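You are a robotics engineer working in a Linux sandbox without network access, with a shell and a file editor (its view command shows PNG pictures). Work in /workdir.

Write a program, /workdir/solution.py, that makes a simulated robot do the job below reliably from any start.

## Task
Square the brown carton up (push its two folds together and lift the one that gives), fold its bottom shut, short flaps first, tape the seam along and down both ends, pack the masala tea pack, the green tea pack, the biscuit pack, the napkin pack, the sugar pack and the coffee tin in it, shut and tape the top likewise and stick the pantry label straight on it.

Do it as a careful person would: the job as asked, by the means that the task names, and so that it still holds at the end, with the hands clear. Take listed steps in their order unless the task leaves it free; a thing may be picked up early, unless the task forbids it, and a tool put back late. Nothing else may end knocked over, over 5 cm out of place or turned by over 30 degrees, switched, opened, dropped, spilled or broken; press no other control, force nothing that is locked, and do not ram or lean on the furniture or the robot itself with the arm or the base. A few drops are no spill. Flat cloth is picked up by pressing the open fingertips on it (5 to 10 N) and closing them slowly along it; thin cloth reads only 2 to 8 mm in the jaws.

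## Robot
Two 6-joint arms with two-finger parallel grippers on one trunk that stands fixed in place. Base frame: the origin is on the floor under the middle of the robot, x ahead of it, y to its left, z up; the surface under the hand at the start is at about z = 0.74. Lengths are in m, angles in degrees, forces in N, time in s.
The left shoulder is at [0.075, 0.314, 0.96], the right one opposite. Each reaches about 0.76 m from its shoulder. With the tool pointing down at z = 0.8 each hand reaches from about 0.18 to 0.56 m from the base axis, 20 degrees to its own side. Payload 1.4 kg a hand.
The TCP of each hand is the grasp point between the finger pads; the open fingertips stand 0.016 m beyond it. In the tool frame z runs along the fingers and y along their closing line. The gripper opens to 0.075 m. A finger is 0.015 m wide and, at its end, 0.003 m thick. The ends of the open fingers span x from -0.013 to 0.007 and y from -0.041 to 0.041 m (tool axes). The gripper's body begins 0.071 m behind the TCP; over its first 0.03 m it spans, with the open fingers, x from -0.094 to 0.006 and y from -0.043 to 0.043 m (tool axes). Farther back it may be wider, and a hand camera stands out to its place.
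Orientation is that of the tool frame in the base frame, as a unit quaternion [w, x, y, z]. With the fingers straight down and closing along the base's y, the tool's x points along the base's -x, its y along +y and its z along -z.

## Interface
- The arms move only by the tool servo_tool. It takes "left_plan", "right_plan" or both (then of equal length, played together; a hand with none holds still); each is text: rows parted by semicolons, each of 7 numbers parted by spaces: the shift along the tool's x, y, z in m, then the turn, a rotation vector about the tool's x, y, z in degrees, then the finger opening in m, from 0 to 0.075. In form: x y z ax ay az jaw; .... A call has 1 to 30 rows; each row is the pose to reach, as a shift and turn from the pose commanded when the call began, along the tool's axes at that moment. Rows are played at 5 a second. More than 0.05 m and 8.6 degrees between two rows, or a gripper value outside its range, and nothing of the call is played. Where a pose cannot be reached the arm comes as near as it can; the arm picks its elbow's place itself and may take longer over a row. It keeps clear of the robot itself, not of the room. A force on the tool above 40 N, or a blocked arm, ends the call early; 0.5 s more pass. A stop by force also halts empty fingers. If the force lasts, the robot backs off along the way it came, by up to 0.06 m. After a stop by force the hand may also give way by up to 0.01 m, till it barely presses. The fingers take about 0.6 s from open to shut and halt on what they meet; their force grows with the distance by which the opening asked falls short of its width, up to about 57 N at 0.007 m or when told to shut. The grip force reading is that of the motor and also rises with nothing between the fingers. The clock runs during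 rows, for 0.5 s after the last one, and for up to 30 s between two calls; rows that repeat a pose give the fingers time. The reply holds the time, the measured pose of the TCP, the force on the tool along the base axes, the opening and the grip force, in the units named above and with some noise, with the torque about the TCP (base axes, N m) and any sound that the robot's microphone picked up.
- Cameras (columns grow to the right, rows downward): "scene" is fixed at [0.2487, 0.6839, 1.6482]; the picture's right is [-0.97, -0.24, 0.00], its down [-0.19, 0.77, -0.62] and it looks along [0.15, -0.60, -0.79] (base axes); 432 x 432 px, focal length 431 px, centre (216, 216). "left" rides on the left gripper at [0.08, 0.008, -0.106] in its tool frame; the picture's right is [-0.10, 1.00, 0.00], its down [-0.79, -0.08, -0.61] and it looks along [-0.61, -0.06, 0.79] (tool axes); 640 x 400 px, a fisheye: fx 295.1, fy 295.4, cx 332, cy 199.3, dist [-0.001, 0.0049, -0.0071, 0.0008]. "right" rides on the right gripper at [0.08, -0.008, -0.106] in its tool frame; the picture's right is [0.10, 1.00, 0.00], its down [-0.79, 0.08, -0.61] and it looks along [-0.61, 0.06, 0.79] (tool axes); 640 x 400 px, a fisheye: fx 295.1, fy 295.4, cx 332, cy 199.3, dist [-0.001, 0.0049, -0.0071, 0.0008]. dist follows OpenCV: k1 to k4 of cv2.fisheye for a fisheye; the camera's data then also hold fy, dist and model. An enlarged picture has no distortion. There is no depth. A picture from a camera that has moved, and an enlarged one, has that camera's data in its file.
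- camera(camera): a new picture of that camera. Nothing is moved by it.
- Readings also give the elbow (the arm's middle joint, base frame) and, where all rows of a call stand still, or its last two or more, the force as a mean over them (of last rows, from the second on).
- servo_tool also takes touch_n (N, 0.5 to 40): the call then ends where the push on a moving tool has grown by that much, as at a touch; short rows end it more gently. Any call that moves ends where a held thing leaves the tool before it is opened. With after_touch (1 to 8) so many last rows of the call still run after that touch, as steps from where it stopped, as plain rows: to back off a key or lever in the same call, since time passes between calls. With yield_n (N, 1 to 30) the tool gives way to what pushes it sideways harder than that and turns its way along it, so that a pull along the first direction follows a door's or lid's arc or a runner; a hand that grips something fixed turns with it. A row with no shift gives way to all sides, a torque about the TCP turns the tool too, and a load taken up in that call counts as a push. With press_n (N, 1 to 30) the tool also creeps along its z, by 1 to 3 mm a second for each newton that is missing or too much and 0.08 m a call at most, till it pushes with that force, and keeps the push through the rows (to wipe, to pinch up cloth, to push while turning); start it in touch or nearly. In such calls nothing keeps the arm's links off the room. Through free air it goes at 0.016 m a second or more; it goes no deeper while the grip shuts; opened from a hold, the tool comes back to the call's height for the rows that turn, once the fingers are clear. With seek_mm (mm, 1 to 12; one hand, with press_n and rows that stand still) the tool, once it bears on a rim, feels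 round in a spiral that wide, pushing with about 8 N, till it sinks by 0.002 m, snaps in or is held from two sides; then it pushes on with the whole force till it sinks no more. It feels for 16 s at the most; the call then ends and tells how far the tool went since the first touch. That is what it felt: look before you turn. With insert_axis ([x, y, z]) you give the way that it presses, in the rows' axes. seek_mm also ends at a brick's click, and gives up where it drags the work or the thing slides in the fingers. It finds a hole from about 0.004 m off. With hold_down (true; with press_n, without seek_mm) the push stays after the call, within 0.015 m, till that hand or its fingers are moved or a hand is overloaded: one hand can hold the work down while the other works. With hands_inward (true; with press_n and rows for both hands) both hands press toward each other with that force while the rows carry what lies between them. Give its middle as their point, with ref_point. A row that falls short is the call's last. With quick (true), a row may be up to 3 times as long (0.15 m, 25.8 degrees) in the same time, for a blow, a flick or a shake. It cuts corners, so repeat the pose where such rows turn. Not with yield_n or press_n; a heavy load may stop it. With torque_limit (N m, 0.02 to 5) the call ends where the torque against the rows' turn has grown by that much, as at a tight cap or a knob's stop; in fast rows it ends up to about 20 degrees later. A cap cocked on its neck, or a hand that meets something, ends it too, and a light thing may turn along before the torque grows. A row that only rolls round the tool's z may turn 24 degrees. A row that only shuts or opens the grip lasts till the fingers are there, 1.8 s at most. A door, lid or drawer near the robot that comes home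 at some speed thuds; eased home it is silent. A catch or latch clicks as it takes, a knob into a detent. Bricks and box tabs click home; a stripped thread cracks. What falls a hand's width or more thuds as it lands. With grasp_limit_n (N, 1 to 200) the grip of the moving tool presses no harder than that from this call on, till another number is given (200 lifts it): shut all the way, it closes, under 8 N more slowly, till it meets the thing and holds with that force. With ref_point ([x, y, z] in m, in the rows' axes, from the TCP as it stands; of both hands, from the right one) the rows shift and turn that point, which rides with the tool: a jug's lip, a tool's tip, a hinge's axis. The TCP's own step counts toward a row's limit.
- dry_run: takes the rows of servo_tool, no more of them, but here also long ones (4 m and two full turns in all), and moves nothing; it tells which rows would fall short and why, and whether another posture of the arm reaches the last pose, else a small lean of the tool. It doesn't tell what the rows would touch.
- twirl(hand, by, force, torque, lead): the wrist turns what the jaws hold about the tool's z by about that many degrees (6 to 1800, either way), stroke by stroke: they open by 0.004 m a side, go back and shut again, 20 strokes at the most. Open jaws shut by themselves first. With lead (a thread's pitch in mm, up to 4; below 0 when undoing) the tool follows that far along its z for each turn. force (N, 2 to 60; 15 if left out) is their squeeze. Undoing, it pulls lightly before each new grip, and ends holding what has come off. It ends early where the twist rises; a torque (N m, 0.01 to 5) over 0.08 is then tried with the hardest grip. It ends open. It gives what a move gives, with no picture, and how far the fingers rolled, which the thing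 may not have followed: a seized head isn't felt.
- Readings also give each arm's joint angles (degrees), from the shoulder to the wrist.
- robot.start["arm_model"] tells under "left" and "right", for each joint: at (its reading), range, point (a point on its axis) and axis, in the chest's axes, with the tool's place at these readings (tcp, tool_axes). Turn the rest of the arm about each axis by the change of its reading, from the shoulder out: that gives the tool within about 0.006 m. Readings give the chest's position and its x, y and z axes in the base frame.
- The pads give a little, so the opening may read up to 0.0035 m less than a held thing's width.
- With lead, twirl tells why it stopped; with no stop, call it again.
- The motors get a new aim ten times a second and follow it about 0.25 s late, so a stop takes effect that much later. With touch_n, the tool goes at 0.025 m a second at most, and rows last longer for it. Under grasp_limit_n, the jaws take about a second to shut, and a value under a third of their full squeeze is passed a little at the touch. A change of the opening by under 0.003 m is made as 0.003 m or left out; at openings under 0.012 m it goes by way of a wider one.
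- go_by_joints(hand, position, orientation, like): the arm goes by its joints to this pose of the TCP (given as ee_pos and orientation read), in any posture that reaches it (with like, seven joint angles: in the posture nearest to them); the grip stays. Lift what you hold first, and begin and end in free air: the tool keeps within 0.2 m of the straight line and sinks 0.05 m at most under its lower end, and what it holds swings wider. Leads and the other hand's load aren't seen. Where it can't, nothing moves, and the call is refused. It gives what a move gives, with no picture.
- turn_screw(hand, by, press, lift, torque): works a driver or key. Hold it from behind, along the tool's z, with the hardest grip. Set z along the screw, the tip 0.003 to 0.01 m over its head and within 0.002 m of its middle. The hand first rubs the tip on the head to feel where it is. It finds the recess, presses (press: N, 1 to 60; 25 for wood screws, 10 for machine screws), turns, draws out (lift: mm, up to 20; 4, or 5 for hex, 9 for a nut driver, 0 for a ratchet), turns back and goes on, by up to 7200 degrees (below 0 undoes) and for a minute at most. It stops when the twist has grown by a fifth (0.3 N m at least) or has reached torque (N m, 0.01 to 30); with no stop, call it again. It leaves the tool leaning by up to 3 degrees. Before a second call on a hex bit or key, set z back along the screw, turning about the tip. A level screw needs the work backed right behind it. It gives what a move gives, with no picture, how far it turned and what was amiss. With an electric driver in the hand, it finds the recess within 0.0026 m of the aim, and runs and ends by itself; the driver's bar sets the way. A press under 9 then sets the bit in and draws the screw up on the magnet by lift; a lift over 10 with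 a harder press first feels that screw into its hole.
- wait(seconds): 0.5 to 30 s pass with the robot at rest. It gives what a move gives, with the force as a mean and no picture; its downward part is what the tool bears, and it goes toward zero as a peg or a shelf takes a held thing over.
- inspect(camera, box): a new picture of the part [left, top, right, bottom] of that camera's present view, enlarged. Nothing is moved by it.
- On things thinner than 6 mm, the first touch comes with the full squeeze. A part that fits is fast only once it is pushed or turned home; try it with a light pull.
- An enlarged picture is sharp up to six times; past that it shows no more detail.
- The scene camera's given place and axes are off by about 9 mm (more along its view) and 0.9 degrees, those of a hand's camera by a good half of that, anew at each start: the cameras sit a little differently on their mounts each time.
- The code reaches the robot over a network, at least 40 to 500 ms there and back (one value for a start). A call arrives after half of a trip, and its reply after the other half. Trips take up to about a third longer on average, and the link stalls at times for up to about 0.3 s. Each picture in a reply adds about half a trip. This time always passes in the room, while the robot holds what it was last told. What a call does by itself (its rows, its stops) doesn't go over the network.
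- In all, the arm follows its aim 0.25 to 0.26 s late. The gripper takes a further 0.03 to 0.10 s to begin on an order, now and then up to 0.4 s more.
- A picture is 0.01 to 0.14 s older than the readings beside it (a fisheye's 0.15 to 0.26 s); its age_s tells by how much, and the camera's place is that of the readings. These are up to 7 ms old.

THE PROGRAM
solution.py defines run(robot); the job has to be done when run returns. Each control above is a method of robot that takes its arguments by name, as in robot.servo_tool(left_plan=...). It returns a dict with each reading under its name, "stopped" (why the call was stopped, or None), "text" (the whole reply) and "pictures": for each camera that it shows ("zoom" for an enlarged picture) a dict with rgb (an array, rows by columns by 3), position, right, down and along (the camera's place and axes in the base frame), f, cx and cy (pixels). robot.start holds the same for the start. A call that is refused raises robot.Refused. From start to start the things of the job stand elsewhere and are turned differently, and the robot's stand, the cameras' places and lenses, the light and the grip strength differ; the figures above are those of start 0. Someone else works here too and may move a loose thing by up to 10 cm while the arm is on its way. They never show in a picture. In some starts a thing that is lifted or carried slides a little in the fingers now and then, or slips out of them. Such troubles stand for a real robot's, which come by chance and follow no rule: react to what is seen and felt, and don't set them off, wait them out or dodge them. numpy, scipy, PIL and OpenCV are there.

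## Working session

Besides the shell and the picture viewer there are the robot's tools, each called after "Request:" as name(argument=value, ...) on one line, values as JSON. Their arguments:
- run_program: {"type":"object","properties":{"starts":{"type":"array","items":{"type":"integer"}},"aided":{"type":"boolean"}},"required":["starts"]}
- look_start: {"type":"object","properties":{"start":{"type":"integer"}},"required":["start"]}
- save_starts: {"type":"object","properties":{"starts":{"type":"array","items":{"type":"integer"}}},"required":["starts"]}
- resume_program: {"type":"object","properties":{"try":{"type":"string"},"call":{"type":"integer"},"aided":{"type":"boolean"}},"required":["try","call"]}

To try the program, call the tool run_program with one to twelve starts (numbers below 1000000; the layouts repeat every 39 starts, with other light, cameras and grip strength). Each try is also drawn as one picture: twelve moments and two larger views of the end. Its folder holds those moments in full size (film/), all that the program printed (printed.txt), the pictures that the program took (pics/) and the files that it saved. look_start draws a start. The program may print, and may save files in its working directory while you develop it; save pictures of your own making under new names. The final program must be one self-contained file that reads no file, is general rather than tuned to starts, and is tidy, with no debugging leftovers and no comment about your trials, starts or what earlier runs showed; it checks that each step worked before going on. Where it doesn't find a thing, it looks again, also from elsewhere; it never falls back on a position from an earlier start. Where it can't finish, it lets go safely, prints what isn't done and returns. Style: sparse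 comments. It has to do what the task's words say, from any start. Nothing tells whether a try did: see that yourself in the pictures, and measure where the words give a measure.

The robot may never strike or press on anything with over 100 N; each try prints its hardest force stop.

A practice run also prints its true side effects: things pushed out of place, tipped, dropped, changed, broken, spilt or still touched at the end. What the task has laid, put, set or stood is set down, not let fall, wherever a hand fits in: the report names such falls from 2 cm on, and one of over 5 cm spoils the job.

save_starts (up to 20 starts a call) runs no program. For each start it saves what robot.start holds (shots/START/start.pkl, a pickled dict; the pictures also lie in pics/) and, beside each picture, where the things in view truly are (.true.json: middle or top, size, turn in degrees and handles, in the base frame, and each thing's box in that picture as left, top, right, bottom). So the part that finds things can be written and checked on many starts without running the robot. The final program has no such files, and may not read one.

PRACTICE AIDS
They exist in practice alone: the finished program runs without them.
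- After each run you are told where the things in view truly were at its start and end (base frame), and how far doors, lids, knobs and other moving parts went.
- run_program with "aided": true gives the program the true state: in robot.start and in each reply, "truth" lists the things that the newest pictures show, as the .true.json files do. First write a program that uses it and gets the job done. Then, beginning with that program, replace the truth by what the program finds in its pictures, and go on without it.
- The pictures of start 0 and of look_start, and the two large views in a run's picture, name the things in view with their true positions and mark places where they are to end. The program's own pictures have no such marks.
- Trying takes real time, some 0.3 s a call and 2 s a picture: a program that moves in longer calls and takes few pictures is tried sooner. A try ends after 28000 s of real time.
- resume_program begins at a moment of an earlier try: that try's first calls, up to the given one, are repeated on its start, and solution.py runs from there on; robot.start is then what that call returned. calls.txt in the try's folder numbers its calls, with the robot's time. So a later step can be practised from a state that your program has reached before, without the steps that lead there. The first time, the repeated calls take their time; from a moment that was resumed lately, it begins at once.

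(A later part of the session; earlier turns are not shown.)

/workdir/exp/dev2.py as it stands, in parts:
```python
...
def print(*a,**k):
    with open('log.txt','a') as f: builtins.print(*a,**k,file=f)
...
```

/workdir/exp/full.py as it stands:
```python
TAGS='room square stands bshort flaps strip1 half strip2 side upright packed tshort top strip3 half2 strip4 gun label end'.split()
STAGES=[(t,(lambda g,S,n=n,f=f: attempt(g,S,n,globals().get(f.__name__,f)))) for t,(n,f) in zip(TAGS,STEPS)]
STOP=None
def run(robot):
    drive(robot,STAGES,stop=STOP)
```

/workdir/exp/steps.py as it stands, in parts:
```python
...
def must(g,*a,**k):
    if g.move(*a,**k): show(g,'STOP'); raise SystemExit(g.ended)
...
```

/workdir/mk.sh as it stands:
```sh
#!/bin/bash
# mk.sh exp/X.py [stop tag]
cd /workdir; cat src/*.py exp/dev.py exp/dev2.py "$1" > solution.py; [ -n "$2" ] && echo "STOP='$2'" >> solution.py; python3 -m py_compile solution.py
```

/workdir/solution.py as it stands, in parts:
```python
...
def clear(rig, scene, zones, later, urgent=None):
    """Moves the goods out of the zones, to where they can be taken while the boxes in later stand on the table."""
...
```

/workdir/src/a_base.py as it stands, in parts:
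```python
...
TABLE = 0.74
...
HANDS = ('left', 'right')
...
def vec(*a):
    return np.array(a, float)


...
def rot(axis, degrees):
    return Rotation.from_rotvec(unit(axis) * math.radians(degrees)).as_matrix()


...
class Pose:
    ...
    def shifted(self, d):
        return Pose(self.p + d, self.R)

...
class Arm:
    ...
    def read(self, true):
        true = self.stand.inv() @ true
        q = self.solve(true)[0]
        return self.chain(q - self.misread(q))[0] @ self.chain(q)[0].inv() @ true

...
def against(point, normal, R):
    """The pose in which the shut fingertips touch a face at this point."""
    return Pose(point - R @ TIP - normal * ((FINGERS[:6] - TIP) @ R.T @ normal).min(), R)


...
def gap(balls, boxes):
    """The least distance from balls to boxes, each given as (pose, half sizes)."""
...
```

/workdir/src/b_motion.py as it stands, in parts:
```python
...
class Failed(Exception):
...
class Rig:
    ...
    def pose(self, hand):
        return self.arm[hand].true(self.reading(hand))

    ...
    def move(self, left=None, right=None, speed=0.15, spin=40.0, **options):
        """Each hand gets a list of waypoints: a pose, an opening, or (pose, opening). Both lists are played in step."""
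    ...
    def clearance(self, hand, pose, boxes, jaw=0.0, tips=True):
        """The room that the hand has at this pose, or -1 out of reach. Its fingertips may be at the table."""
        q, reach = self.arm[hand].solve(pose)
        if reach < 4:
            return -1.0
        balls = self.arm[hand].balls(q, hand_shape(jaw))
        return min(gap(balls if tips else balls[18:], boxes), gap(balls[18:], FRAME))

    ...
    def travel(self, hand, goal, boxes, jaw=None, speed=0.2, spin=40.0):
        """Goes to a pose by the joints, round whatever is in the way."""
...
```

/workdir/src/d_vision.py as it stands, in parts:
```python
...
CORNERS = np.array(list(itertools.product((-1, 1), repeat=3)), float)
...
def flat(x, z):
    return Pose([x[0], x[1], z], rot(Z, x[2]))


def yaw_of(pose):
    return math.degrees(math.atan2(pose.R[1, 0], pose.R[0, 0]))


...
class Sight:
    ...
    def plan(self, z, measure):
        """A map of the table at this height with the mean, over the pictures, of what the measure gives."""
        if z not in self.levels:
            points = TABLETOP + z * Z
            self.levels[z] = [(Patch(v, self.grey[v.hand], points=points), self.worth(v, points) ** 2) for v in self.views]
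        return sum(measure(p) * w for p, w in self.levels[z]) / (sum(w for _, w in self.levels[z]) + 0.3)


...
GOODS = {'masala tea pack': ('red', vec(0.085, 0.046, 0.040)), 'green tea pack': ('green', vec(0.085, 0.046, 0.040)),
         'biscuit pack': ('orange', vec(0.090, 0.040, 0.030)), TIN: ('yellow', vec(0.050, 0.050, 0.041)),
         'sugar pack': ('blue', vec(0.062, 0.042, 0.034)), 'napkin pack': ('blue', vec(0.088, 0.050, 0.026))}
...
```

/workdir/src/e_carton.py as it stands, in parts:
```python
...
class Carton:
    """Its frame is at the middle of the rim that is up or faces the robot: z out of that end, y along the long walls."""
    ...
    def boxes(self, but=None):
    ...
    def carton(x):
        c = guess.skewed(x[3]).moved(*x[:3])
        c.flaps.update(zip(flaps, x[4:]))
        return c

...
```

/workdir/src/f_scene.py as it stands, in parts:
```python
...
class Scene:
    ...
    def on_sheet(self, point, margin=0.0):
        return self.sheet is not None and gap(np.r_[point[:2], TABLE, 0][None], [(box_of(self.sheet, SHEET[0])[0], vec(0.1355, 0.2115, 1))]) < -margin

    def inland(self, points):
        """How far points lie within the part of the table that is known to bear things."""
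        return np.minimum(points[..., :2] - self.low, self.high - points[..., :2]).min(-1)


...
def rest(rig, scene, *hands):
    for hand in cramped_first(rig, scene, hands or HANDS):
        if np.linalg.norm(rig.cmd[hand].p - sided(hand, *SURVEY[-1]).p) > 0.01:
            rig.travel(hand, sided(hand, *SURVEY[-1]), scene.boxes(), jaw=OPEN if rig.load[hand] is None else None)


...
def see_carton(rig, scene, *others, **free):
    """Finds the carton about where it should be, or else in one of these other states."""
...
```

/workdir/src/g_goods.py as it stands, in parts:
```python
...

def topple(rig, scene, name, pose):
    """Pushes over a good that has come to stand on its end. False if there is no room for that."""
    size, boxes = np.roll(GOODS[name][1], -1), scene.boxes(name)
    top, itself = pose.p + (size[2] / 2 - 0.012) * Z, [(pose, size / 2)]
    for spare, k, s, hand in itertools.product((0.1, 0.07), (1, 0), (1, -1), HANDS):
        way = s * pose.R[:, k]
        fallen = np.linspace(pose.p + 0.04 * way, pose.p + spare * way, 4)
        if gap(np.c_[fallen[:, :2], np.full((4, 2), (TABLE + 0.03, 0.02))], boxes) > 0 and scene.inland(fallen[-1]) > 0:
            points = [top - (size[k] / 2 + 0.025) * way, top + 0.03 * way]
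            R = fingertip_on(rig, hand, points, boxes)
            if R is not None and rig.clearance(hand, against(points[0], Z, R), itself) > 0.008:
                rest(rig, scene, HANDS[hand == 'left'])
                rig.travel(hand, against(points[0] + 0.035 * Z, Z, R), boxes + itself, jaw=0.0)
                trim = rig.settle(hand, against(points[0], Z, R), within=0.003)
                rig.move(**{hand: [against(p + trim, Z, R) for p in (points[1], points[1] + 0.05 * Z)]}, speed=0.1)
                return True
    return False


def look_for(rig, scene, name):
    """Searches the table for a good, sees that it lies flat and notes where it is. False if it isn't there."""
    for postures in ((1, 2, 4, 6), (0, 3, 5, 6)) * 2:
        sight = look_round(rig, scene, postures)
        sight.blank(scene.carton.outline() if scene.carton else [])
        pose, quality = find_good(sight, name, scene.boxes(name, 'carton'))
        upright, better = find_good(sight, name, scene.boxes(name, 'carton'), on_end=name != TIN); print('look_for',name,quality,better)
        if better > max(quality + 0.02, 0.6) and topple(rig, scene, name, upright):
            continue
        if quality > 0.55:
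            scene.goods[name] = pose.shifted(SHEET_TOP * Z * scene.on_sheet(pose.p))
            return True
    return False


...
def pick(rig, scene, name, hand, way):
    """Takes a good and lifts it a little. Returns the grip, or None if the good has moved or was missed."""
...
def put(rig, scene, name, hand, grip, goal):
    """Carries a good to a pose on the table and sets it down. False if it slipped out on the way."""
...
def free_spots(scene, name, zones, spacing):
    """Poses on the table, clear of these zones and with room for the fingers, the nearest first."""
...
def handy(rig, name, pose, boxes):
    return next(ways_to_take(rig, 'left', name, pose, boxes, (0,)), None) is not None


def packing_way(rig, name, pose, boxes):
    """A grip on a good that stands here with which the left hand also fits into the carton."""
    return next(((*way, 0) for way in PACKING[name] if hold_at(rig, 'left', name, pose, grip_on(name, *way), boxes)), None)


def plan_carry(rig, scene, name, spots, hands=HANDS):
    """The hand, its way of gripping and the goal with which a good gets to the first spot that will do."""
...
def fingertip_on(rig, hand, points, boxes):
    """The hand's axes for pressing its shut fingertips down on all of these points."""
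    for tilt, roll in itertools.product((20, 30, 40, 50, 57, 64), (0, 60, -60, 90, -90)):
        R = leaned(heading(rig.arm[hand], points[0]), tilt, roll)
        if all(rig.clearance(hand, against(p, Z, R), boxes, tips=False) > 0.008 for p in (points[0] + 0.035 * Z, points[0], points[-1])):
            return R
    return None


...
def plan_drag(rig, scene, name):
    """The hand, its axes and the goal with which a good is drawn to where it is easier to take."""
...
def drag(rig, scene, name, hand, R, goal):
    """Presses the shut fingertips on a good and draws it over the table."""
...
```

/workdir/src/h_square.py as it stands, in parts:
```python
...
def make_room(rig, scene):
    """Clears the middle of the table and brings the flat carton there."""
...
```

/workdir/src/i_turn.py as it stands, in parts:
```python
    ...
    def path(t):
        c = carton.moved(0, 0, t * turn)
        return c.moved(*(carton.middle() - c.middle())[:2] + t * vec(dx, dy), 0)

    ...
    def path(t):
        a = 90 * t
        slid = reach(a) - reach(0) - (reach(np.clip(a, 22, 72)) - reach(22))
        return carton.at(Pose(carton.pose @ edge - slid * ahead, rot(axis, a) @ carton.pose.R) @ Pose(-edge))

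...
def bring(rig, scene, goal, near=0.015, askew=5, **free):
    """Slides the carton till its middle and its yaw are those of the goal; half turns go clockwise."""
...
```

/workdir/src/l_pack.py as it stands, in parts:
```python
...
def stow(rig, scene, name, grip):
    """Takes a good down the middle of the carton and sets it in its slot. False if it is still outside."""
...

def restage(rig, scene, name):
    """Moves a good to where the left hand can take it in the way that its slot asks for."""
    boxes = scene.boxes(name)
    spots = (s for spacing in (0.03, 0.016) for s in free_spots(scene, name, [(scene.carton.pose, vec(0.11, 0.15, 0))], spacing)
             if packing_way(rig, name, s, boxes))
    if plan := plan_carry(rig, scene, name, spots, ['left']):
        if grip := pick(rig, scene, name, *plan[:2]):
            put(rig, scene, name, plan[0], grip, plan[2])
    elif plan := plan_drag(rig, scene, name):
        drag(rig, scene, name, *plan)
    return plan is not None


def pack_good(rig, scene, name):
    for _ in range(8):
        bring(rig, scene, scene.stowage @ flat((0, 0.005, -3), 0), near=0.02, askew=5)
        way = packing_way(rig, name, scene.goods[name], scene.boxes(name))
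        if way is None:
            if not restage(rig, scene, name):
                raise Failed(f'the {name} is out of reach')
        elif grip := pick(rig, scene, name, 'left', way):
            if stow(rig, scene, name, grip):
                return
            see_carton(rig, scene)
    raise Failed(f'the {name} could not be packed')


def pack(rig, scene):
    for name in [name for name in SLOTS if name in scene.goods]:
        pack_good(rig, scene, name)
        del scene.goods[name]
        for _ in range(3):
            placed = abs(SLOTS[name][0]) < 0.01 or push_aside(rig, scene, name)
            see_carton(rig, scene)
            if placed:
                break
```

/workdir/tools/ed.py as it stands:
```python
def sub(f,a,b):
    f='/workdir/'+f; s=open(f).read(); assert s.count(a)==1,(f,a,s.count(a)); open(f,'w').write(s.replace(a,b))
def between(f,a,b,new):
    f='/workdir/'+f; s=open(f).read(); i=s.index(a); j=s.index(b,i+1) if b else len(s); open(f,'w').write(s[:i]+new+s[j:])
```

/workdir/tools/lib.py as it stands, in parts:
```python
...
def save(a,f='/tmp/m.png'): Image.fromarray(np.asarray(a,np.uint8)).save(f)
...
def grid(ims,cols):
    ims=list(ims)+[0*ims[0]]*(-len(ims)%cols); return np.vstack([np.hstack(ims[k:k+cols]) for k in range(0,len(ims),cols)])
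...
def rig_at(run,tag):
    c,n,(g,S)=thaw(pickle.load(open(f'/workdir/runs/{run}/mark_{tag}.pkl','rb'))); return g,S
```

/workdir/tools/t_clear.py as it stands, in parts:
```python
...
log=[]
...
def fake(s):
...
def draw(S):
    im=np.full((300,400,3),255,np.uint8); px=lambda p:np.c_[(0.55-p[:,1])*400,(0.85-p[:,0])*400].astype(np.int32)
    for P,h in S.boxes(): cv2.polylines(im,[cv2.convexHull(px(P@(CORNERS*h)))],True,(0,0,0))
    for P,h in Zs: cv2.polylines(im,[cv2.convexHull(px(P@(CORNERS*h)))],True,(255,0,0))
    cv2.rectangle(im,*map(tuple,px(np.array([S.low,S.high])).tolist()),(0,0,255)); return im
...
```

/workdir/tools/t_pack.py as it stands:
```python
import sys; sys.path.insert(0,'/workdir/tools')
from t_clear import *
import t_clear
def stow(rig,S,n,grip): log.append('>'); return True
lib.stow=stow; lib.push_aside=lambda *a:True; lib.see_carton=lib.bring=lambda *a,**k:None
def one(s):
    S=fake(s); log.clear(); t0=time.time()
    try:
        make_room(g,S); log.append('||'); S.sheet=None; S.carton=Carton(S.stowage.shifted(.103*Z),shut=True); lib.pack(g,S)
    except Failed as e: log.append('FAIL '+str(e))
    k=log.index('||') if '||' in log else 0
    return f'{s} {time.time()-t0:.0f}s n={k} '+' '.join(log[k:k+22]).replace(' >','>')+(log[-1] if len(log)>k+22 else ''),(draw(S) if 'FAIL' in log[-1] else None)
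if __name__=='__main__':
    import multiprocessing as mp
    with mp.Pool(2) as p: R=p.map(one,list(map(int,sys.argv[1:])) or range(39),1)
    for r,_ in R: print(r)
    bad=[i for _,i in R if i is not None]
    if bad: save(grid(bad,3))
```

```bash
cd /workdir && cat tools/t_clear.py; cat src/h_square.py | head -80
```

```text
import sys,time; sys.path.insert(0,'/workdir/tools')
import lib
from lib import *
class Rb: start=S0
g=BaseRig(Rb)
log=[]
def pick(rig,S,n,h,way): log.append(f'{n[:3]}:{h[0]}{way[0]}/{way[2]}'); return True
def put(rig,S,n,h,grip,goal): S.goods[n]=goal
def drag(rig,S,n,h,R,goal): log.append(f'{n[:3]}:DRAG{h[0]}{np.linalg.norm(goal.p-S.goods[n].p):.2f}'); S.goods[n]=goal
def slide_sheet(rig,S,P): log.append(f'[sheet {P.p[:2].round(2)} {yaw_of(P):.0f}]'); S.sheet=P
lib.undisturbed=lambda g,S:True
lib.pick,lib.put,lib.drag,lib.slide_sheet=pick,put,drag,slide_sheet
def fake(s):
    T=truths(s); S=object.__new__(Scene); S.carton=None; S.sheet=carton0(s)
    S.goods={n:Pose(T[n]['centre'],rot(Z,T[n]['yaw'])) for n in GOODS}
    t=T['pantry label']; S.label=Pose(t['centre'],rot(Z,wrap(t['yaw']+90,180)))
    c=S.sheet@SHEET[0]; S.gun=flat((max(.39,S.sheet.p[0]+.03),c[:,1].min()-.08,10),GUN_HEIGHT)
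    px=max(max(p.p[0] for p in S.goods.values())+.06,.63)
    S.fixed=[box_of(Pose([px,.09,TABLE],rot(Y,30)),block((0,-.225,0),(.1,.225,.3))),box_of(S.label,FEEDER)]
    c=np.vstack([P@(CORNERS*h) for P,h in S.boxes()[2:]]); S.low,S.high=c[:,:2].min(0),c[:,:2].max(0); S.low[0]=max(S.low[0],.19); S.high[1]=max(S.high[1]+.03,.40)
    return S
def draw(S):
    im=np.full((300,400,3),255,np.uint8); px=lambda p:np.c_[(0.55-p[:,1])*400,(0.85-p[:,0])*400].astype(np.int32)
    for P,h in S.boxes(): cv2.polylines(im,[cv2.convexHull(px(P@(CORNERS*h)))],True,(0,0,0))
    for P,h in Zs: cv2.polylines(im,[cv2.convexHull(px(P@(CORNERS*h)))],True,(255,0,0))
    cv2.rectangle(im,*map(tuple,px(np.array([S.low,S.high])).tolist()),(0,0,255)); return im
bad=[]; Zs=[]; _c=lib.clear
def cl(g,S,z,*a,**k): Zs[:]=z; return _c(g,S,z,*a,**k)
lib.clear=cl
if __name__=='__main__':
  for s in (map(int,sys.argv[1:]) if sys.argv[1:] else range(39)):
    S=fake(s); log.clear(); t0=time.time()
    try: make_room(g,S)
    except Failed as e: log.append('FAIL '+str(e))
    if 'FAIL' in log[-1]: bad.append(draw(S))
    print(s,f'{time.time()-t0:.0f}s',' '.join(log[:14]),log[-1] if len(log)>14 else '')
  if bad: save(grid(bad,3))


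POKE = vec(-0.003, -OPEN / 2, 0.016)


def poke_at(y, z, tilt=18):
    """The open hand, in the flat carton's frame, with its outer fingertip at this place."""
    R = rot(X, tilt) @ leaned()
    return Pose(vec(0, y, z) - R @ POKE, R)


def plan_stations(scene):
    """Where the flat carton is squared up, where the carton is worked on and where it is packed."""
    solid = scene.boxes('carton', *GOODS)
    edge = np.array([(x, y, 0.01, 0) for x in np.linspace(-0.135, 0.135, 10) for y in np.linspace(-0.297, 0.127, 15)])
    poke = np.c_[poke_at(-0.318, 0) @ hand_shape(OPEN)[:, :3], hand_shape(OPEN)[:, 3]]

    def room(pose, balls):
        return gap(np.c_[pose @ balls[:, :3], balls[:, 3]], solid)

    least = min(room(scene.sheet, edge) - 0.002, 0.008)
    options = [flat((x, y, yaw), TABLE) for x in np.arange(0.34, 0.43, 0.01) for y in np.arange(-0.06, 0.07, 0.01) for yaw in (0, -8, 8)]
    options.sort(key=lambda p: abs(p.p[0] - max(0.36, scene.low[0] + 0.07)) + 0.5 * p.p[1] + abs(yaw_of(p)) / 300)
    for berth, pose in itertools.product((0.028, 0.018, 0.008), options):
        if room(pose, edge) > 0.012 and room(pose, poke) > berth and all(room(scene.sheet.toward(pose, t), edge) > least for t in (0.1, 0.25, 0.5, 0.75)):
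            x = max(0.35, scene.low[0] + 0.1)
            return pose, flat((x, -0.03, 0), TABLE), flat((x - 0.02, 0, 0), TABLE)
    raise Failed('there is no room for the flat carton')


def slide_sheet(rig, scene, goal):
    """Both hands press their fingertips on the flat carton and slide it."""
    for _ in range(4):
        start = see_sheet(rig, scene)
        if np.linalg.norm(start.p - goal.p) < 0.014 and angle(start.R, goal.R) < 4:
            return
        paths, above = {}, {}
        for hand, y in (('left', 0.07), ('right', -0.2)):
            spot = vec(np.clip(0.38 - (start.p[0] + goal.p[0]) / 2, -0.09, 0.09), y, SHEET_TOP)
            paths[hand] = [start.toward(goal, t) @ spot for t in np.linspace(0, 1, 6)]
            R = fingertip_on(rig, hand, paths[hand], scene.boxes('carton'))
            if R is None:
                raise Failed('the flat carton is out of reach')
            above[hand] = against(paths[hand][0] + 0.014 * Z, Z, R)
        meet(rig, scene, {h: above[h].shifted(0.02 * Z) for h in HANDS})
        rig.move(**above, speed=0.08)
        for hand, points in paths.items():
            rig.touch(hand, -Z, 0.04)
            paths[hand] = [rig.pose(hand).shifted(p - points[0]) for p in points]
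        rig.move(**{h: pressed_along(rig, h, paths[h], 5, 1.8) for h in HANDS}, speed=0.06)
        rig.move(**{h: [rig.pose(h), rig.pose(h).shifted(0.05 * Z)] for h in HANDS}, speed=0.08)
        scene.sheet = goal
    raise Failed('the flat carton could not be brought into place')


def lying_on(sheet, skew):
    return Carton(sheet @ Pose(vec(-HIGH / 2, 0, (WIDE + CARD) / 2), LYING)).skewed(skew)


def fold_open(rig, scene, sheet, start, height, hold):
    """One fingertip backs the left fold. The other hand pushes the right fold up and over, till the creases have set."""
    pivot, floor = -LONG / 2, 0.0

    def backing(y, z, tilt=-35):
        return against(sheet @ vec(0, y, z), Z, sheet.R @ rot(X, tilt) @ leaned())

    def poking(y, z, tilt=18, push=0.0, press=0.0):
        at = sheet @ poke_at(y, z, tilt)
        return rig.arm['right'].braced(at, [(at @ POKE, -push * sheet.R[:, 1]), (at @ (POKE + OPEN * Y), press * Z)])

    def tip():
        return sheet.inv() @ (rig.pose('right') @ POKE)

    def swung(a, firm=1.0, away=0.0):
        """The fingers astride the fold, with the wall raised by this angle."""
        depth, tilt = np.interp(a, (10, 45), (-0.004, 0.015)), np.interp(a, (12, 45), (18, 12))
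        push = np.interp(a, (20, 30, 45, 65, 100, 104, 135), (15, 13, 8, 4.5, 4, 2, 1))
        press = np.interp(a, (12, 30, 85, 100, 104, 135), (0, 1, 3, 6, 8, 5))
        y = pivot - WIDE * cosd(a) + depth * min(0.2, cosd(a) / sind(a)) - CARD / 2 * (a > 45)
        return poking(y - away, floor + CARD + WIDE * sind(a) - depth + away, tilt, firm * push, firm * press)
```

```bash
cd /workdir && ./mk.sh exp/full.py packed && cat runs/106_start105/marks.txt | cut -d' ' -f1,2 | tr '\n' ' '; cat runs/106_start110/marks.txt | cut -d' ' -f1,2 | tr '\n' ' '
```

```text
stock 100 room 206 square 234 stands 246 bshort 286 flaps 328 strip1 405 half 443 strip2 516 side 526 upright 538 packed 924 tshort 1000 top 1023 strip3 1084 half2 1133 strip4 1205 gun 1219 label 1250 end 1253 stock 100 room 241 square 269 stands 281 bshort 322 flaps 365 strip1 433 half 470 strip2 530 side 540 
```

```bash
cd /workdir && cat > tools/t_rand.py <<'E'
import sys; sys.path.insert(0,'/workdir/tools')
from t_pack import *
def shift(S,rng,zones=()):
    for _ in range(50):
        n=rng.choice(list(S.goods)); P=S.goods[n]; Q=Pose(P.p+rng.uniform(.04,.1)*rot(Z,rng.uniform(0,360))@X,rot(Z,rng.normal()*15)@P.R)
        if S.inland(Q.p)>.0 and gap(np.c_[Q@(CORNERS*GOODS[n][1]/2*(1,1,0)),np.zeros(8)],S.boxes(n))>.005 and gap(np.r_[Q.p,.03][None],S.boxes(n)+list(zones))>0 and not S.on_sheet(Q.p,-.05):
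            S.goods[n]=Q; log.append(f'*{n[:3]}{Q.p[:2].round(2).tolist()}'); return
def one(seed):
    rng=np.random.default_rng(seed); s=seed%39; S=fake(s); log.clear(); t0=time.time()
    d=vec(rng.normal()*.008,rng.normal()*.008,0)
    for n,P in S.goods.items(): S.goods[n]=Pose(P.p+d+rng.normal(size=3)*(.002,.002,0),rot(Z,rng.normal()*3)@P.R)
    S.sheet=S.sheet.shifted(d)
    try:
        if seed//39%2: shift(S,rng)
        make_room(g,S); log.append('||'); S.sheet=None; S.carton=Carton(S.stowage.shifted(.103*Z),shut=True)
        if seed//39%2==0: shift(S,rng,[(S.carton.pose,vec(.1,.14,1))])
        lib.pack(g,S)
    except Failed as e: log.append('FAIL '+str(e))
    bad='FAIL' in log[-1]
    return f'{seed} {time.time()-t0:.0f}s '+' '.join(log if len(log)<26 else log[:18]+['...']+log[-7:]).replace(' >','>'),(draw(S) if bad else None)
if __name__=='__main__':
    import multiprocessing as mp
    a=sys.argv[1:]; seeds=range(int(a[1]),int(a[2])) if a[0]=='r' else list(map(int,a))
    bad=[]
    with mp.Pool(2) as p:
        for r,i in p.imap(one,seeds):
            print(r,flush=True)
            if i is not None: bad.append(i)
    if bad: save(grid(bad,3),'/tmp/r.png')
E
nohup python3 tools/t_rand.py r 0 156 > /tmp/rand.txt 2>&1 &
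```

```text
(no output)
```

Request:
resume_program(try="106_start105", call=538, aided=true)

```text
start 105: the program ran to its end; ended at 1498 s after 103 calls; force stops 0; side effects: none; picture: runs/107_start105/film.png
truly, at the start (base frame, m): brown carton middle [0.476, -0.153, 0.742], turned -94.0 degrees; masala tea pack middle [0.284, 0.033, 0.76], turned -26.0 degrees; brown carton inside top [0.431, -0.15, 0.828], turned -94.0 degrees; green tea pack middle [0.392, 0.208, 0.76], turned -29.0 degrees; biscuit pack middle [0.456, 0.101, 0.755], turned -44.0 degrees; napkin pack middle [0.248, 0.184, 0.753], turned 71.0 degrees; sugar pack middle [0.604, 0.049, 0.757], turned 107.0 degrees; coffee tin middle [0.509, 0.277, 0.76], turned -135.0 degrees; pantry label middle [0.739, -0.308, 0.815], turned -92.0 degrees; brown carton left bottom flap middle [0.389, -0.107, 0.749], turned to 0.0 degrees (shut 90.0, open 0.0); brown carton front bottom flap middle [0.382, -0.147, 0.742], turned to 0.0 degrees (shut 90.0, open 0.0); brown carton left wall middle [0.479, -0.113, 0.749], turned to 2.0 degrees (shut 90.0, open 0.0); brown carton back bottom flap middle [0.371, -0.316, 0.752], turned to 0.0 degrees (shut 90.0, open 0.0); brown carton right bottom flap middle [0.372, -0.357, 0.745], turned to -0.0 degrees (shut 90.0, open 0.0); brown carton back wall middle [0.464, -0.323, 0.752], turned to 178.0 degrees (shut 90.0, open 0.0); brown carton left top flap middle [0.568, -0.119, 0.749], turned to 0.0 degrees (shut 90.0, open 0.0)
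truly, at the end (base frame, m): brown carton middle [0.237, 0.015, 0.792], turned 86.0 degrees; masala tea pack middle [0.23, 0.174, 0.76], turned 68.0 degrees; green tea pack middle [0.394, 0.214, 0.76], turned 1.0 degrees; biscuit pack middle [0.515, 0.165, 0.755], turned 0.0 degrees; napkin pack middle [0.384, 0.319, 0.753], turned 121.0 degrees; sugar pack middle [0.604, 0.049, 0.757], turned 107.0 degrees; coffee tin middle [0.509, 0.277, 0.76], turned -135.0 degrees; pantry label middle [0.739, -0.308, 0.815], turned -92.0 degrees; brown carton left top flap middle [0.316, -0.117, 0.882], turned to 0.9 degrees (shut 90.0, open 0.0); brown carton front top flap middle [0.238, 0.015, 0.886], turned to 1.1 degrees (shut 90.0, open 0.0); brown carton right top flap middle [0.332, 0.135, 0.882], turned to 0.0 degrees (shut 90.0, open 0.0); brown carton left wall middle [0.316, -0.118, 0.792], turned to 90.1 degrees (shut 90.0, open 0.0); brown carton back top flap middle [0.411, 0.003, 0.886], turned to -0.7 degrees (shut 90.0, open 0.0); brown carton right wall middle [0.332, 0.135, 0.792], turned to 90.1 degrees (shut 90.0, open 0.0); brown carton left bottom flap middle [0.319, -0.075, 0.746], turned to 90.0 degrees (shut 90.0, open 0.0); brown carton back wall middle [0.41, 0.003, 0.792], turned to 89.9 degrees (shut 90.0, open 0.0)
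truly, parts that move: brown carton left bottom flap turns from 90 (shut) to 0 (open) degrees: 0 at the start, 0 to 149.5 on the way, 90 at the end; brown carton front bottom flap turns from 90 (shut) to 0 (open) degrees: 0 at the start, -2.4 to 90.3 on the way, 90.2 at the end; brown carton left wall turns from 90 (shut) to 0 (open) degrees: 2 at the start, 2 to 105.8 on the way, 90.1 at the end; brown carton back bottom flap turns from 90 (shut) to 0 (open) degrees: 0 at the start, -12.1 to 90.3 on the way, 90.1 at the end; brown carton right bottom flap turns from 90 (shut) to 0 (open) degrees: -0 at the start, -0 to 148.7 on the way, 90 at the end; brown carton back wall turns from 90 (shut) to 0 (open) degrees: 178 at the start, 45 to 178 on the way, 89.9 at the end; brown carton left top flap turns from 90 (shut) to 0 (open) degrees: 0 at the start, 0 to 3.1 on the way, 0.9 at the end; brown carton right wall turns from 90 (shut) to 0 (open) degrees: 2 at the start, 2 to 135 on the way, 90.1 at the end
FAILED packed Failed('the masala tea pack is out of reach')
```

```bash
cd /workdir && cut -c1-200 runs/107_start105/log.txt; cat /tmp/rand.txt | grep -c . ; grep FAIL /tmp/rand.txt
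```

```text
resume (np.float64(0.00019999999999997797), '106_start105', 'upright')
t1296 c547 see_carton q0.87 at [0.33, 0.01, 0.792] yaw -6.0 err [6, 1, 1] -2.3 skew 0.0/-0.1 [0, 0, 0, 0] rb=90 
t1303 c550 see_good mas True err [9, -3] -1.4 
t1312 c554 pick mas left (0, 0.0, 0) True w 0.0451 inhand [6, 3, 16] believed [-3, 0, 15] 
t1321 c559 put mas True [0.29, 0.28, 0.76] err [9, -4] 0.0 
t1323 c561 see_good mas True err [9, -3] -0.6 
t1333 c565 pick mas left (30, -0.021, 0) True w 0.0451 inhand [-21, 10, 24] believed [-22, 0, 25] 
STOP c566 ['w', 'stow', 'travel'] stopped in row 8 (left hand): the held thing left the tool; the commanded pose is now the measured one [[15, -5, 126, 50, 108, 51]]
look_for masala tea pack 0.7753713 0.9341714
look_for masala tea pack 0.6532161 0.9620341
look_for masala tea pack 0.9385215 0.6188959
t1456 c624 stow mas False mas in[-111, 155] h-8 yaw-16 tilt0 
t1464 c628 see_carton q0.86 at [0.329, 0.007, 0.792] yaw -7.0 err [5, -1, 1] -3.3 skew 0.0/-0.1 [0, 0, 0, 0] lb=90 
Trying again to pack the goods: the masala tea pack is out of reach.
t1480 c634 see_carton q0.85 at [0.33, 0.009, 0.792] yaw -5.8 err [6, 1, 1] -2.1 skew 0.0/-0.1 [0, 0, 0, 0] rb=90 
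Trying again to pack the goods: the masala tea pack is out of reach.
t1497 c641 see_carton q0.86 at [0.331, 0.009, 0.792] yaw -6.2 err [7, 0, 1] -2.5 skew 0.0/-0.1 [0, 0, 0, 0] lb=90 
[('attempt', 'return step(rig, scene)'), ('pack', 'pack_good(rig, scene, name)'), ('pack_good', "raise Failed(f'the {name} is out of reach')")] Failed('the masala tea pack is out of reach')
156
14 2s mas:l0/0 [sheet [ 0.36 -0.06] 0] bis:l0/0 || *mas[0.49, 0.06] FAIL the masala tea pack is out of reach
102 2s mas:l10/0 [sheet [0.36 0.03] 0] sug:l0/0 bis:DRAGr0.24 bis:r0/0 bis:l-10/0 || *bis[0.21, 0.22] mas:l30/0> gre:l30/0> FAIL the biscuit pack is out of reach
136 1s *sug[0.41, 0.14] bis:l-10/0 [sheet [ 0.36 -0.06] 0] sug:l10/0 nap:l10/12 || mas:l30/0> FAIL the green tea pack is out of reach
```

```bash
cd /workdir && grep -n "topple" runs/107_start105/trace.txt | cut -c1-100; python3 - <<'E'
import sys; sys.path.insert(0,'tools')
from ed import *
f='src/l_pack.py'
s=open(f).read()
a=s.index('def restage('); b=s.index('def pack(')
s=s[:a]+'''def restage(rig, scene, name):
    """Moves a good to where the left hand can take it in the way that its slot asks for. The carton makes way if it must."""
    boxes, zones, aside = scene.boxes(name), [(scene.carton.pose, vec(0.11, 0.15, 0))], False
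    for _ in range(7):
        if packing_way(rig, name, scene.goods[name], boxes):
            return
        spots = (s for spacing in (0.03, 0.016) for s in free_spots(scene, name, zones, spacing) if packing_way(rig, name, s, boxes))
        if plan := plan_carry(rig, scene, name, spots, ['left']):
            if grip := pick(rig, scene, name, *plan[:2]):
                put(rig, scene, name, plan[0], grip, plan[2])
        elif plan := plan_drag(rig, scene, name):
            drag(rig, scene, name, *plan)
        elif not aside:
            bring(rig, scene, scene.stowage @ flat((0.02, -0.11, 0), 0), near=0.03, askew=8)
            aside = True
    raise Failed(f'the {name} is out of reach')


def pack_good(rig, scene, name):
    for _ in range(8):
        bring(rig, scene, scene.stowage @ flat((0, 0.005, -3), 0), near=0.02, askew=5)
        way = packing_way(rig, name, scene.goods[name], scene.boxes(name))
        if way is None:
            restage(rig, scene, name)
        elif grip := pick(rig, scene, name, 'left', way):
            if stow(rig, scene, name, grip):
                return
            see_carton(rig, scene)
    raise Failed(f'the {name} could not be packed')


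'''+s[b:]
open(f,'w').write(s)
f='src/g_goods.py'
sub(f,"itertools.product((20, 30, 40, 50, 57, 64), (0, 60, -60, 90, -90))","itertools.product((20, 30, 40, 50, 57, 64, 10, -15, -30), (0, 60, -60, 90, -90, 30, -30))")
E
cat > /tmp/t.py <<'E'
import sys; sys.path.insert(0,'/workdir/tools')
from t_rand import *
for run,n,P in (('106_start105','masala tea pack',flat((.238,.172,68),.76)),('106_start97',None,None)):
    gg,S=rig_at(run,'upright'); log.clear()
    if n: S.goods[n]=P
    try: lib.pack(gg,S)
    except Failed as e: log.append(str(e))
    print(log)
E
sed -i 's/lib.see_carton=lib.bring=lambda \*a,\*\*k:None/lib.see_carton=lambda *a,**k:None\ndef bring(g,S,goal,**k):\n    d=(goal.p-S.carton.middle())[:2]\n    if np.linalg.norm(d)>.03: log.append("BRING"); S.carton=S.carton.moved(*d,0)\nlib.bring=bring/' tools/t_pack.py; python3 /tmp/t.py; python3 tools/t_rand.py 14 102 136; awk '{print gsub(/DRAG/,"")}' /tmp/rand.txt | sort | uniq -c
```

```text
37:587 t1377 topple>travel l[306,312,866]F[0,1,-1]w30 M [0.324, 0.009, 0.793] rv [125, -4, 125] th 9
38:588 t1379 topple>settle l[307,313,834]F[0,1,-1]w0 M [0.324, 0.009, 0.793] rv [125, -4, 125] th 90
39:589 t1380 topple>settle l[306,315,830]F[-3,0,-1]w0 M [0.324, 0.009, 0.793] rv [125, -4, 125] th 9
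40:590 t1382 look_for>topple l[258,257,878]F[-1,2,-3]w0 M [0.324, 0.009, 0.793] rv [125, -4, 125] th
48:604 t1419 topple>travel l[277,284,866]F[2,0,-2]w0 M [0.324, 0.009, 0.793] rv [125, -4, 125] th 90
49:605 t1420 topple>settle l[275,284,834]F[1,-1,0]w0 M [0.324, 0.009, 0.793] rv [125, -4, 125] th 90
50:606 t1422 topple>settle l[275,284,828]F[0,0,1]w0 M [0.324, 0.009, 0.793] rv [125, -4, 125] th 90 
51:607 t1424 look_for>topple l[251,211,874]F[2,0,-2]w0 M [0.324, 0.009, 0.793] rv [125, -3, 125] th 
['mas:l-30/0', 'mas:l30/0', '>', 'gre:l30/0', '>', 'bis:l0/-12', 'bis:l30/0', '>', 'nap:l-1/0', '>', 'sug:l40/0', 'sug:l-4/0', '>', 'cof:l-2/0', '>']
['mas:l30/0', '>', 'BRING', 'gre:l-30/0', 'BRING', 'gre:l26/0', '>', 'bis:l0/0', 'bis:l30/0', '>', 'nap:l0/0', 'nap:l-1/0', '>', 'sug:l-1/0', '>', 'cof:l-2/0', '>']
14 0s mas:l0/0 [sheet [ 0.36 -0.06] 0] bis:l0/0 || *mas[0.49, 0.06] mas:DRAGl0.04 mas:l0/-12 mas:l30/0> gre:l-10/0 gre:l30/0> bis:l30/0> nap:l10/0 nap:l-1/0> sug:l40/0 sug:l-4/0> cof:l-2/0>
102 0s mas:l10/0 [sheet [0.36 0.03] 0] sug:l0/0 bis:DRAGr0.24 bis:r0/0 bis:l-10/0 || *bis[0.21, 0.22] mas:l30/0> gre:l30/0> bis:DRAGl0.03 bis:l-20/0 bis:l30/0> nap:l20/0 nap:l-1/0> sug:l-1/0> cof:l-2/0>
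136 2s *sug[0.41, 0.14] bis:l-10/0 [sheet [ 0.36 -0.06] 0] sug:l10/0 nap:l10/12 || mas:l30/0> BRING gre:l-30/0 BRING gre:l26/0> bis:l-10/0 bis:l30/0> nap:l10/0 nap:l-1/0> sug:l0/-12 sug:l-1/0> cof:l-2/0>
     81 0
     55 1
     16 2
      4 3
```

```bash
cd /workdir && python3 - <<'E'
import sys; sys.path.insert(0,'tools')
from ed import *
f='src/g_goods.py'
s=open(f).read()
a=s.index('def topple('); b=s.index('def look_for(')
s=s[:a]+'''def topple(rig, scene, name, pose):
    """Pushes over a good that has come to stand on its end. False if there is no room for that."""
    size, boxes = np.roll(GOODS[name][1], -1), scene.boxes(name)
    top, itself = pose.p + size[2] / 2 * Z, [(pose, size / 2)]
    for choosy, turn, hand in itertools.product((True, False), (90, -90, 0, 180), HANDS):
        way = rot(Z, turn) @ pose.R[:, 0]
        fallen = flat((*(pose.p + 0.075 * way)[:2], yaw_of(pose) + turn), TABLE + size[1] / 2)
        room = gap(np.c_[fallen.p + np.outer((-0.03, 0, 0.025), way), np.full(3, 0.02)], boxes)
        if room > 0 and scene.inland(fallen.p) > 0.02 and (not choosy or handy(rig, name, fallen, boxes)):
            points = [top - 0.048 * way - 0.028 * Z, top - 0.022 * way - 0.022 * Z, top + 0.035 * way + 0.002 * Z]
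            R = fingertip_on(rig, hand, points, boxes)
            if R is not None and rig.clearance(hand, against(points[0], Z, R), itself) > 0.006:
                rest(rig, scene, HANDS[hand == 'left'])
                rig.travel(hand, against(points[0] + 0.04 * Z, Z, R), boxes + itself, jaw=0.0)
                rig.move(**{hand: against(points[0], Z, R)}, speed=0.08)
                rig.move(**{hand: [against(p, Z, R) for p in (*points[1:], points[2] + 0.04 * Z)]}, speed=0.2)
                return True
    return False


'''+s[b:]
open(f,'w').write(s)
E
./mk.sh exp/full.py packed
```

```text
(no output)
```

Request:
resume_program(try="106_start105", call=538, aided=true)

```text
start 105: the program ran to its end; ended at 1759 s after 230 calls; force stops 0; side effects: none; picture: runs/108_start105/film.png
truly, at the start (base frame, m): brown carton middle [0.476, -0.153, 0.742], turned -94.0 degrees; masala tea pack middle [0.284, 0.033, 0.76], turned -26.0 degrees; brown carton inside top [0.431, -0.15, 0.828], turned -94.0 degrees; green tea pack middle [0.392, 0.208, 0.76], turned -29.0 degrees; biscuit pack middle [0.456, 0.101, 0.755], turned -44.0 degrees; napkin pack middle [0.248, 0.184, 0.753], turned 71.0 degrees; sugar pack middle [0.604, 0.049, 0.757], turned 107.0 degrees; coffee tin middle [0.509, 0.277, 0.76], turned -135.0 degrees; pantry label middle [0.739, -0.308, 0.815], turned -92.0 degrees; brown carton left bottom flap middle [0.389, -0.107, 0.749], turned to 0.0 degrees (shut 90.0, open 0.0); brown carton front bottom flap middle [0.382, -0.147, 0.742], turned to 0.0 degrees (shut 90.0, open 0.0); brown carton left wall middle [0.479, -0.113, 0.749], turned to 2.0 degrees (shut 90.0, open 0.0); brown carton back bottom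 flap middle [0.371, -0.316, 0.752], turned to 0.0 degrees (shut 90.0, open 0.0); brown carton right bottom flap middle [0.372, -0.357, 0.745], turned to -0.0 degrees (shut 90.0, open 0.0); brown carton back wall middle [0.464, -0.323, 0.752], turned to 178.0 degrees (shut 90.0, open 0.0); brown carton left top flap middle [0.568, -0.119, 0.749], turned to 0.0 degrees (shut 90.0, open 0.0)
truly, at the end (base frame, m): brown carton middle [0.24, 0.015, 0.792], turned 85.0 degrees; masala tea pack middle [0.379, -0.077, 0.767], turned -96.0 degrees; green tea pack middle [0.259, -0.066, 0.767], turned -94.0 degrees; biscuit pack middle [0.32, -0.072, 0.762], turned 85.0 degrees; napkin pack middle [0.377, 0.055, 0.76], turned -74.0 degrees; pantry label middle [0.739, -0.308, 0.815], turned -92.0 degrees; brown carton left top flap middle [0.316, -0.119, 0.882], turned to 0.8 degrees (shut 90.0, open 0.0); brown carton front top flap middle [0.241, 0.014, 0.886], turned to 1.1 degrees (shut 90.0, open 0.0); brown carton right top flap middle [0.337, 0.134, 0.882], turned to 0.0 degrees (shut 90.0, open 0.0); brown carton left wall middle [0.316, -0.119, 0.792], turned to 90.1 degrees (shut 90.0, open 0.0); brown carton back top flap middle [0.414, 0.0, 0.886], turned to -0.7 degrees (shut 90.0, open 0.0); brown carton right wall middle [0.337, 0.134, 0.792], turned to 90.1 degrees (shut 90.0, open 0.0); brown carton back wall middle [0.413, 0.0, 0.792], turned to 89.9 degrees (shut 90.0, open 0.0); brown carton right bottom flap middle [0.333, 0.091, 0.746], turned to 89.9 degrees (shut 90.0, open 0.0)
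truly, parts that move: brown carton left bottom flap turns from 90 (shut) to 0 (open) degrees: 0 at the start, 0 to 90 on the way, 89.9 at the end; brown carton front bottom flap turns from 90 (shut) to 0 (open) degrees: 0 at the start, 0 to 90.2 on the way, 90.2 at the end; brown carton left wall turns from 90 (shut) to 0 (open) degrees: 2 at the start, 2 to 90.1 on the way, 90.1 at the end; brown carton back bottom flap turns from 90 (shut) to 0 (open) degrees: 0 at the start, 0 to 90.1 on the way, 90 at the end; brown carton right bottom flap turns from 90 (shut) to 0 (open) degrees: -0 at the start, -0 to 90 on the way, 89.9 at the end; brown carton back wall turns from 90 (shut) to 0 (open) degrees: 178 at the start, 89.9 to 178 on the way, 89.9 at the end; brown carton left top flap turns from 90 (shut) to 0 (open) degrees: 0 at the start, 0 to 0.9 on the way, 0.8 at the end; brown carton right top flap turns from 90 (shut) to 0 (open) degrees: 0 at the start, 0 to 0 on the way, 0 at the end
ok packed
```

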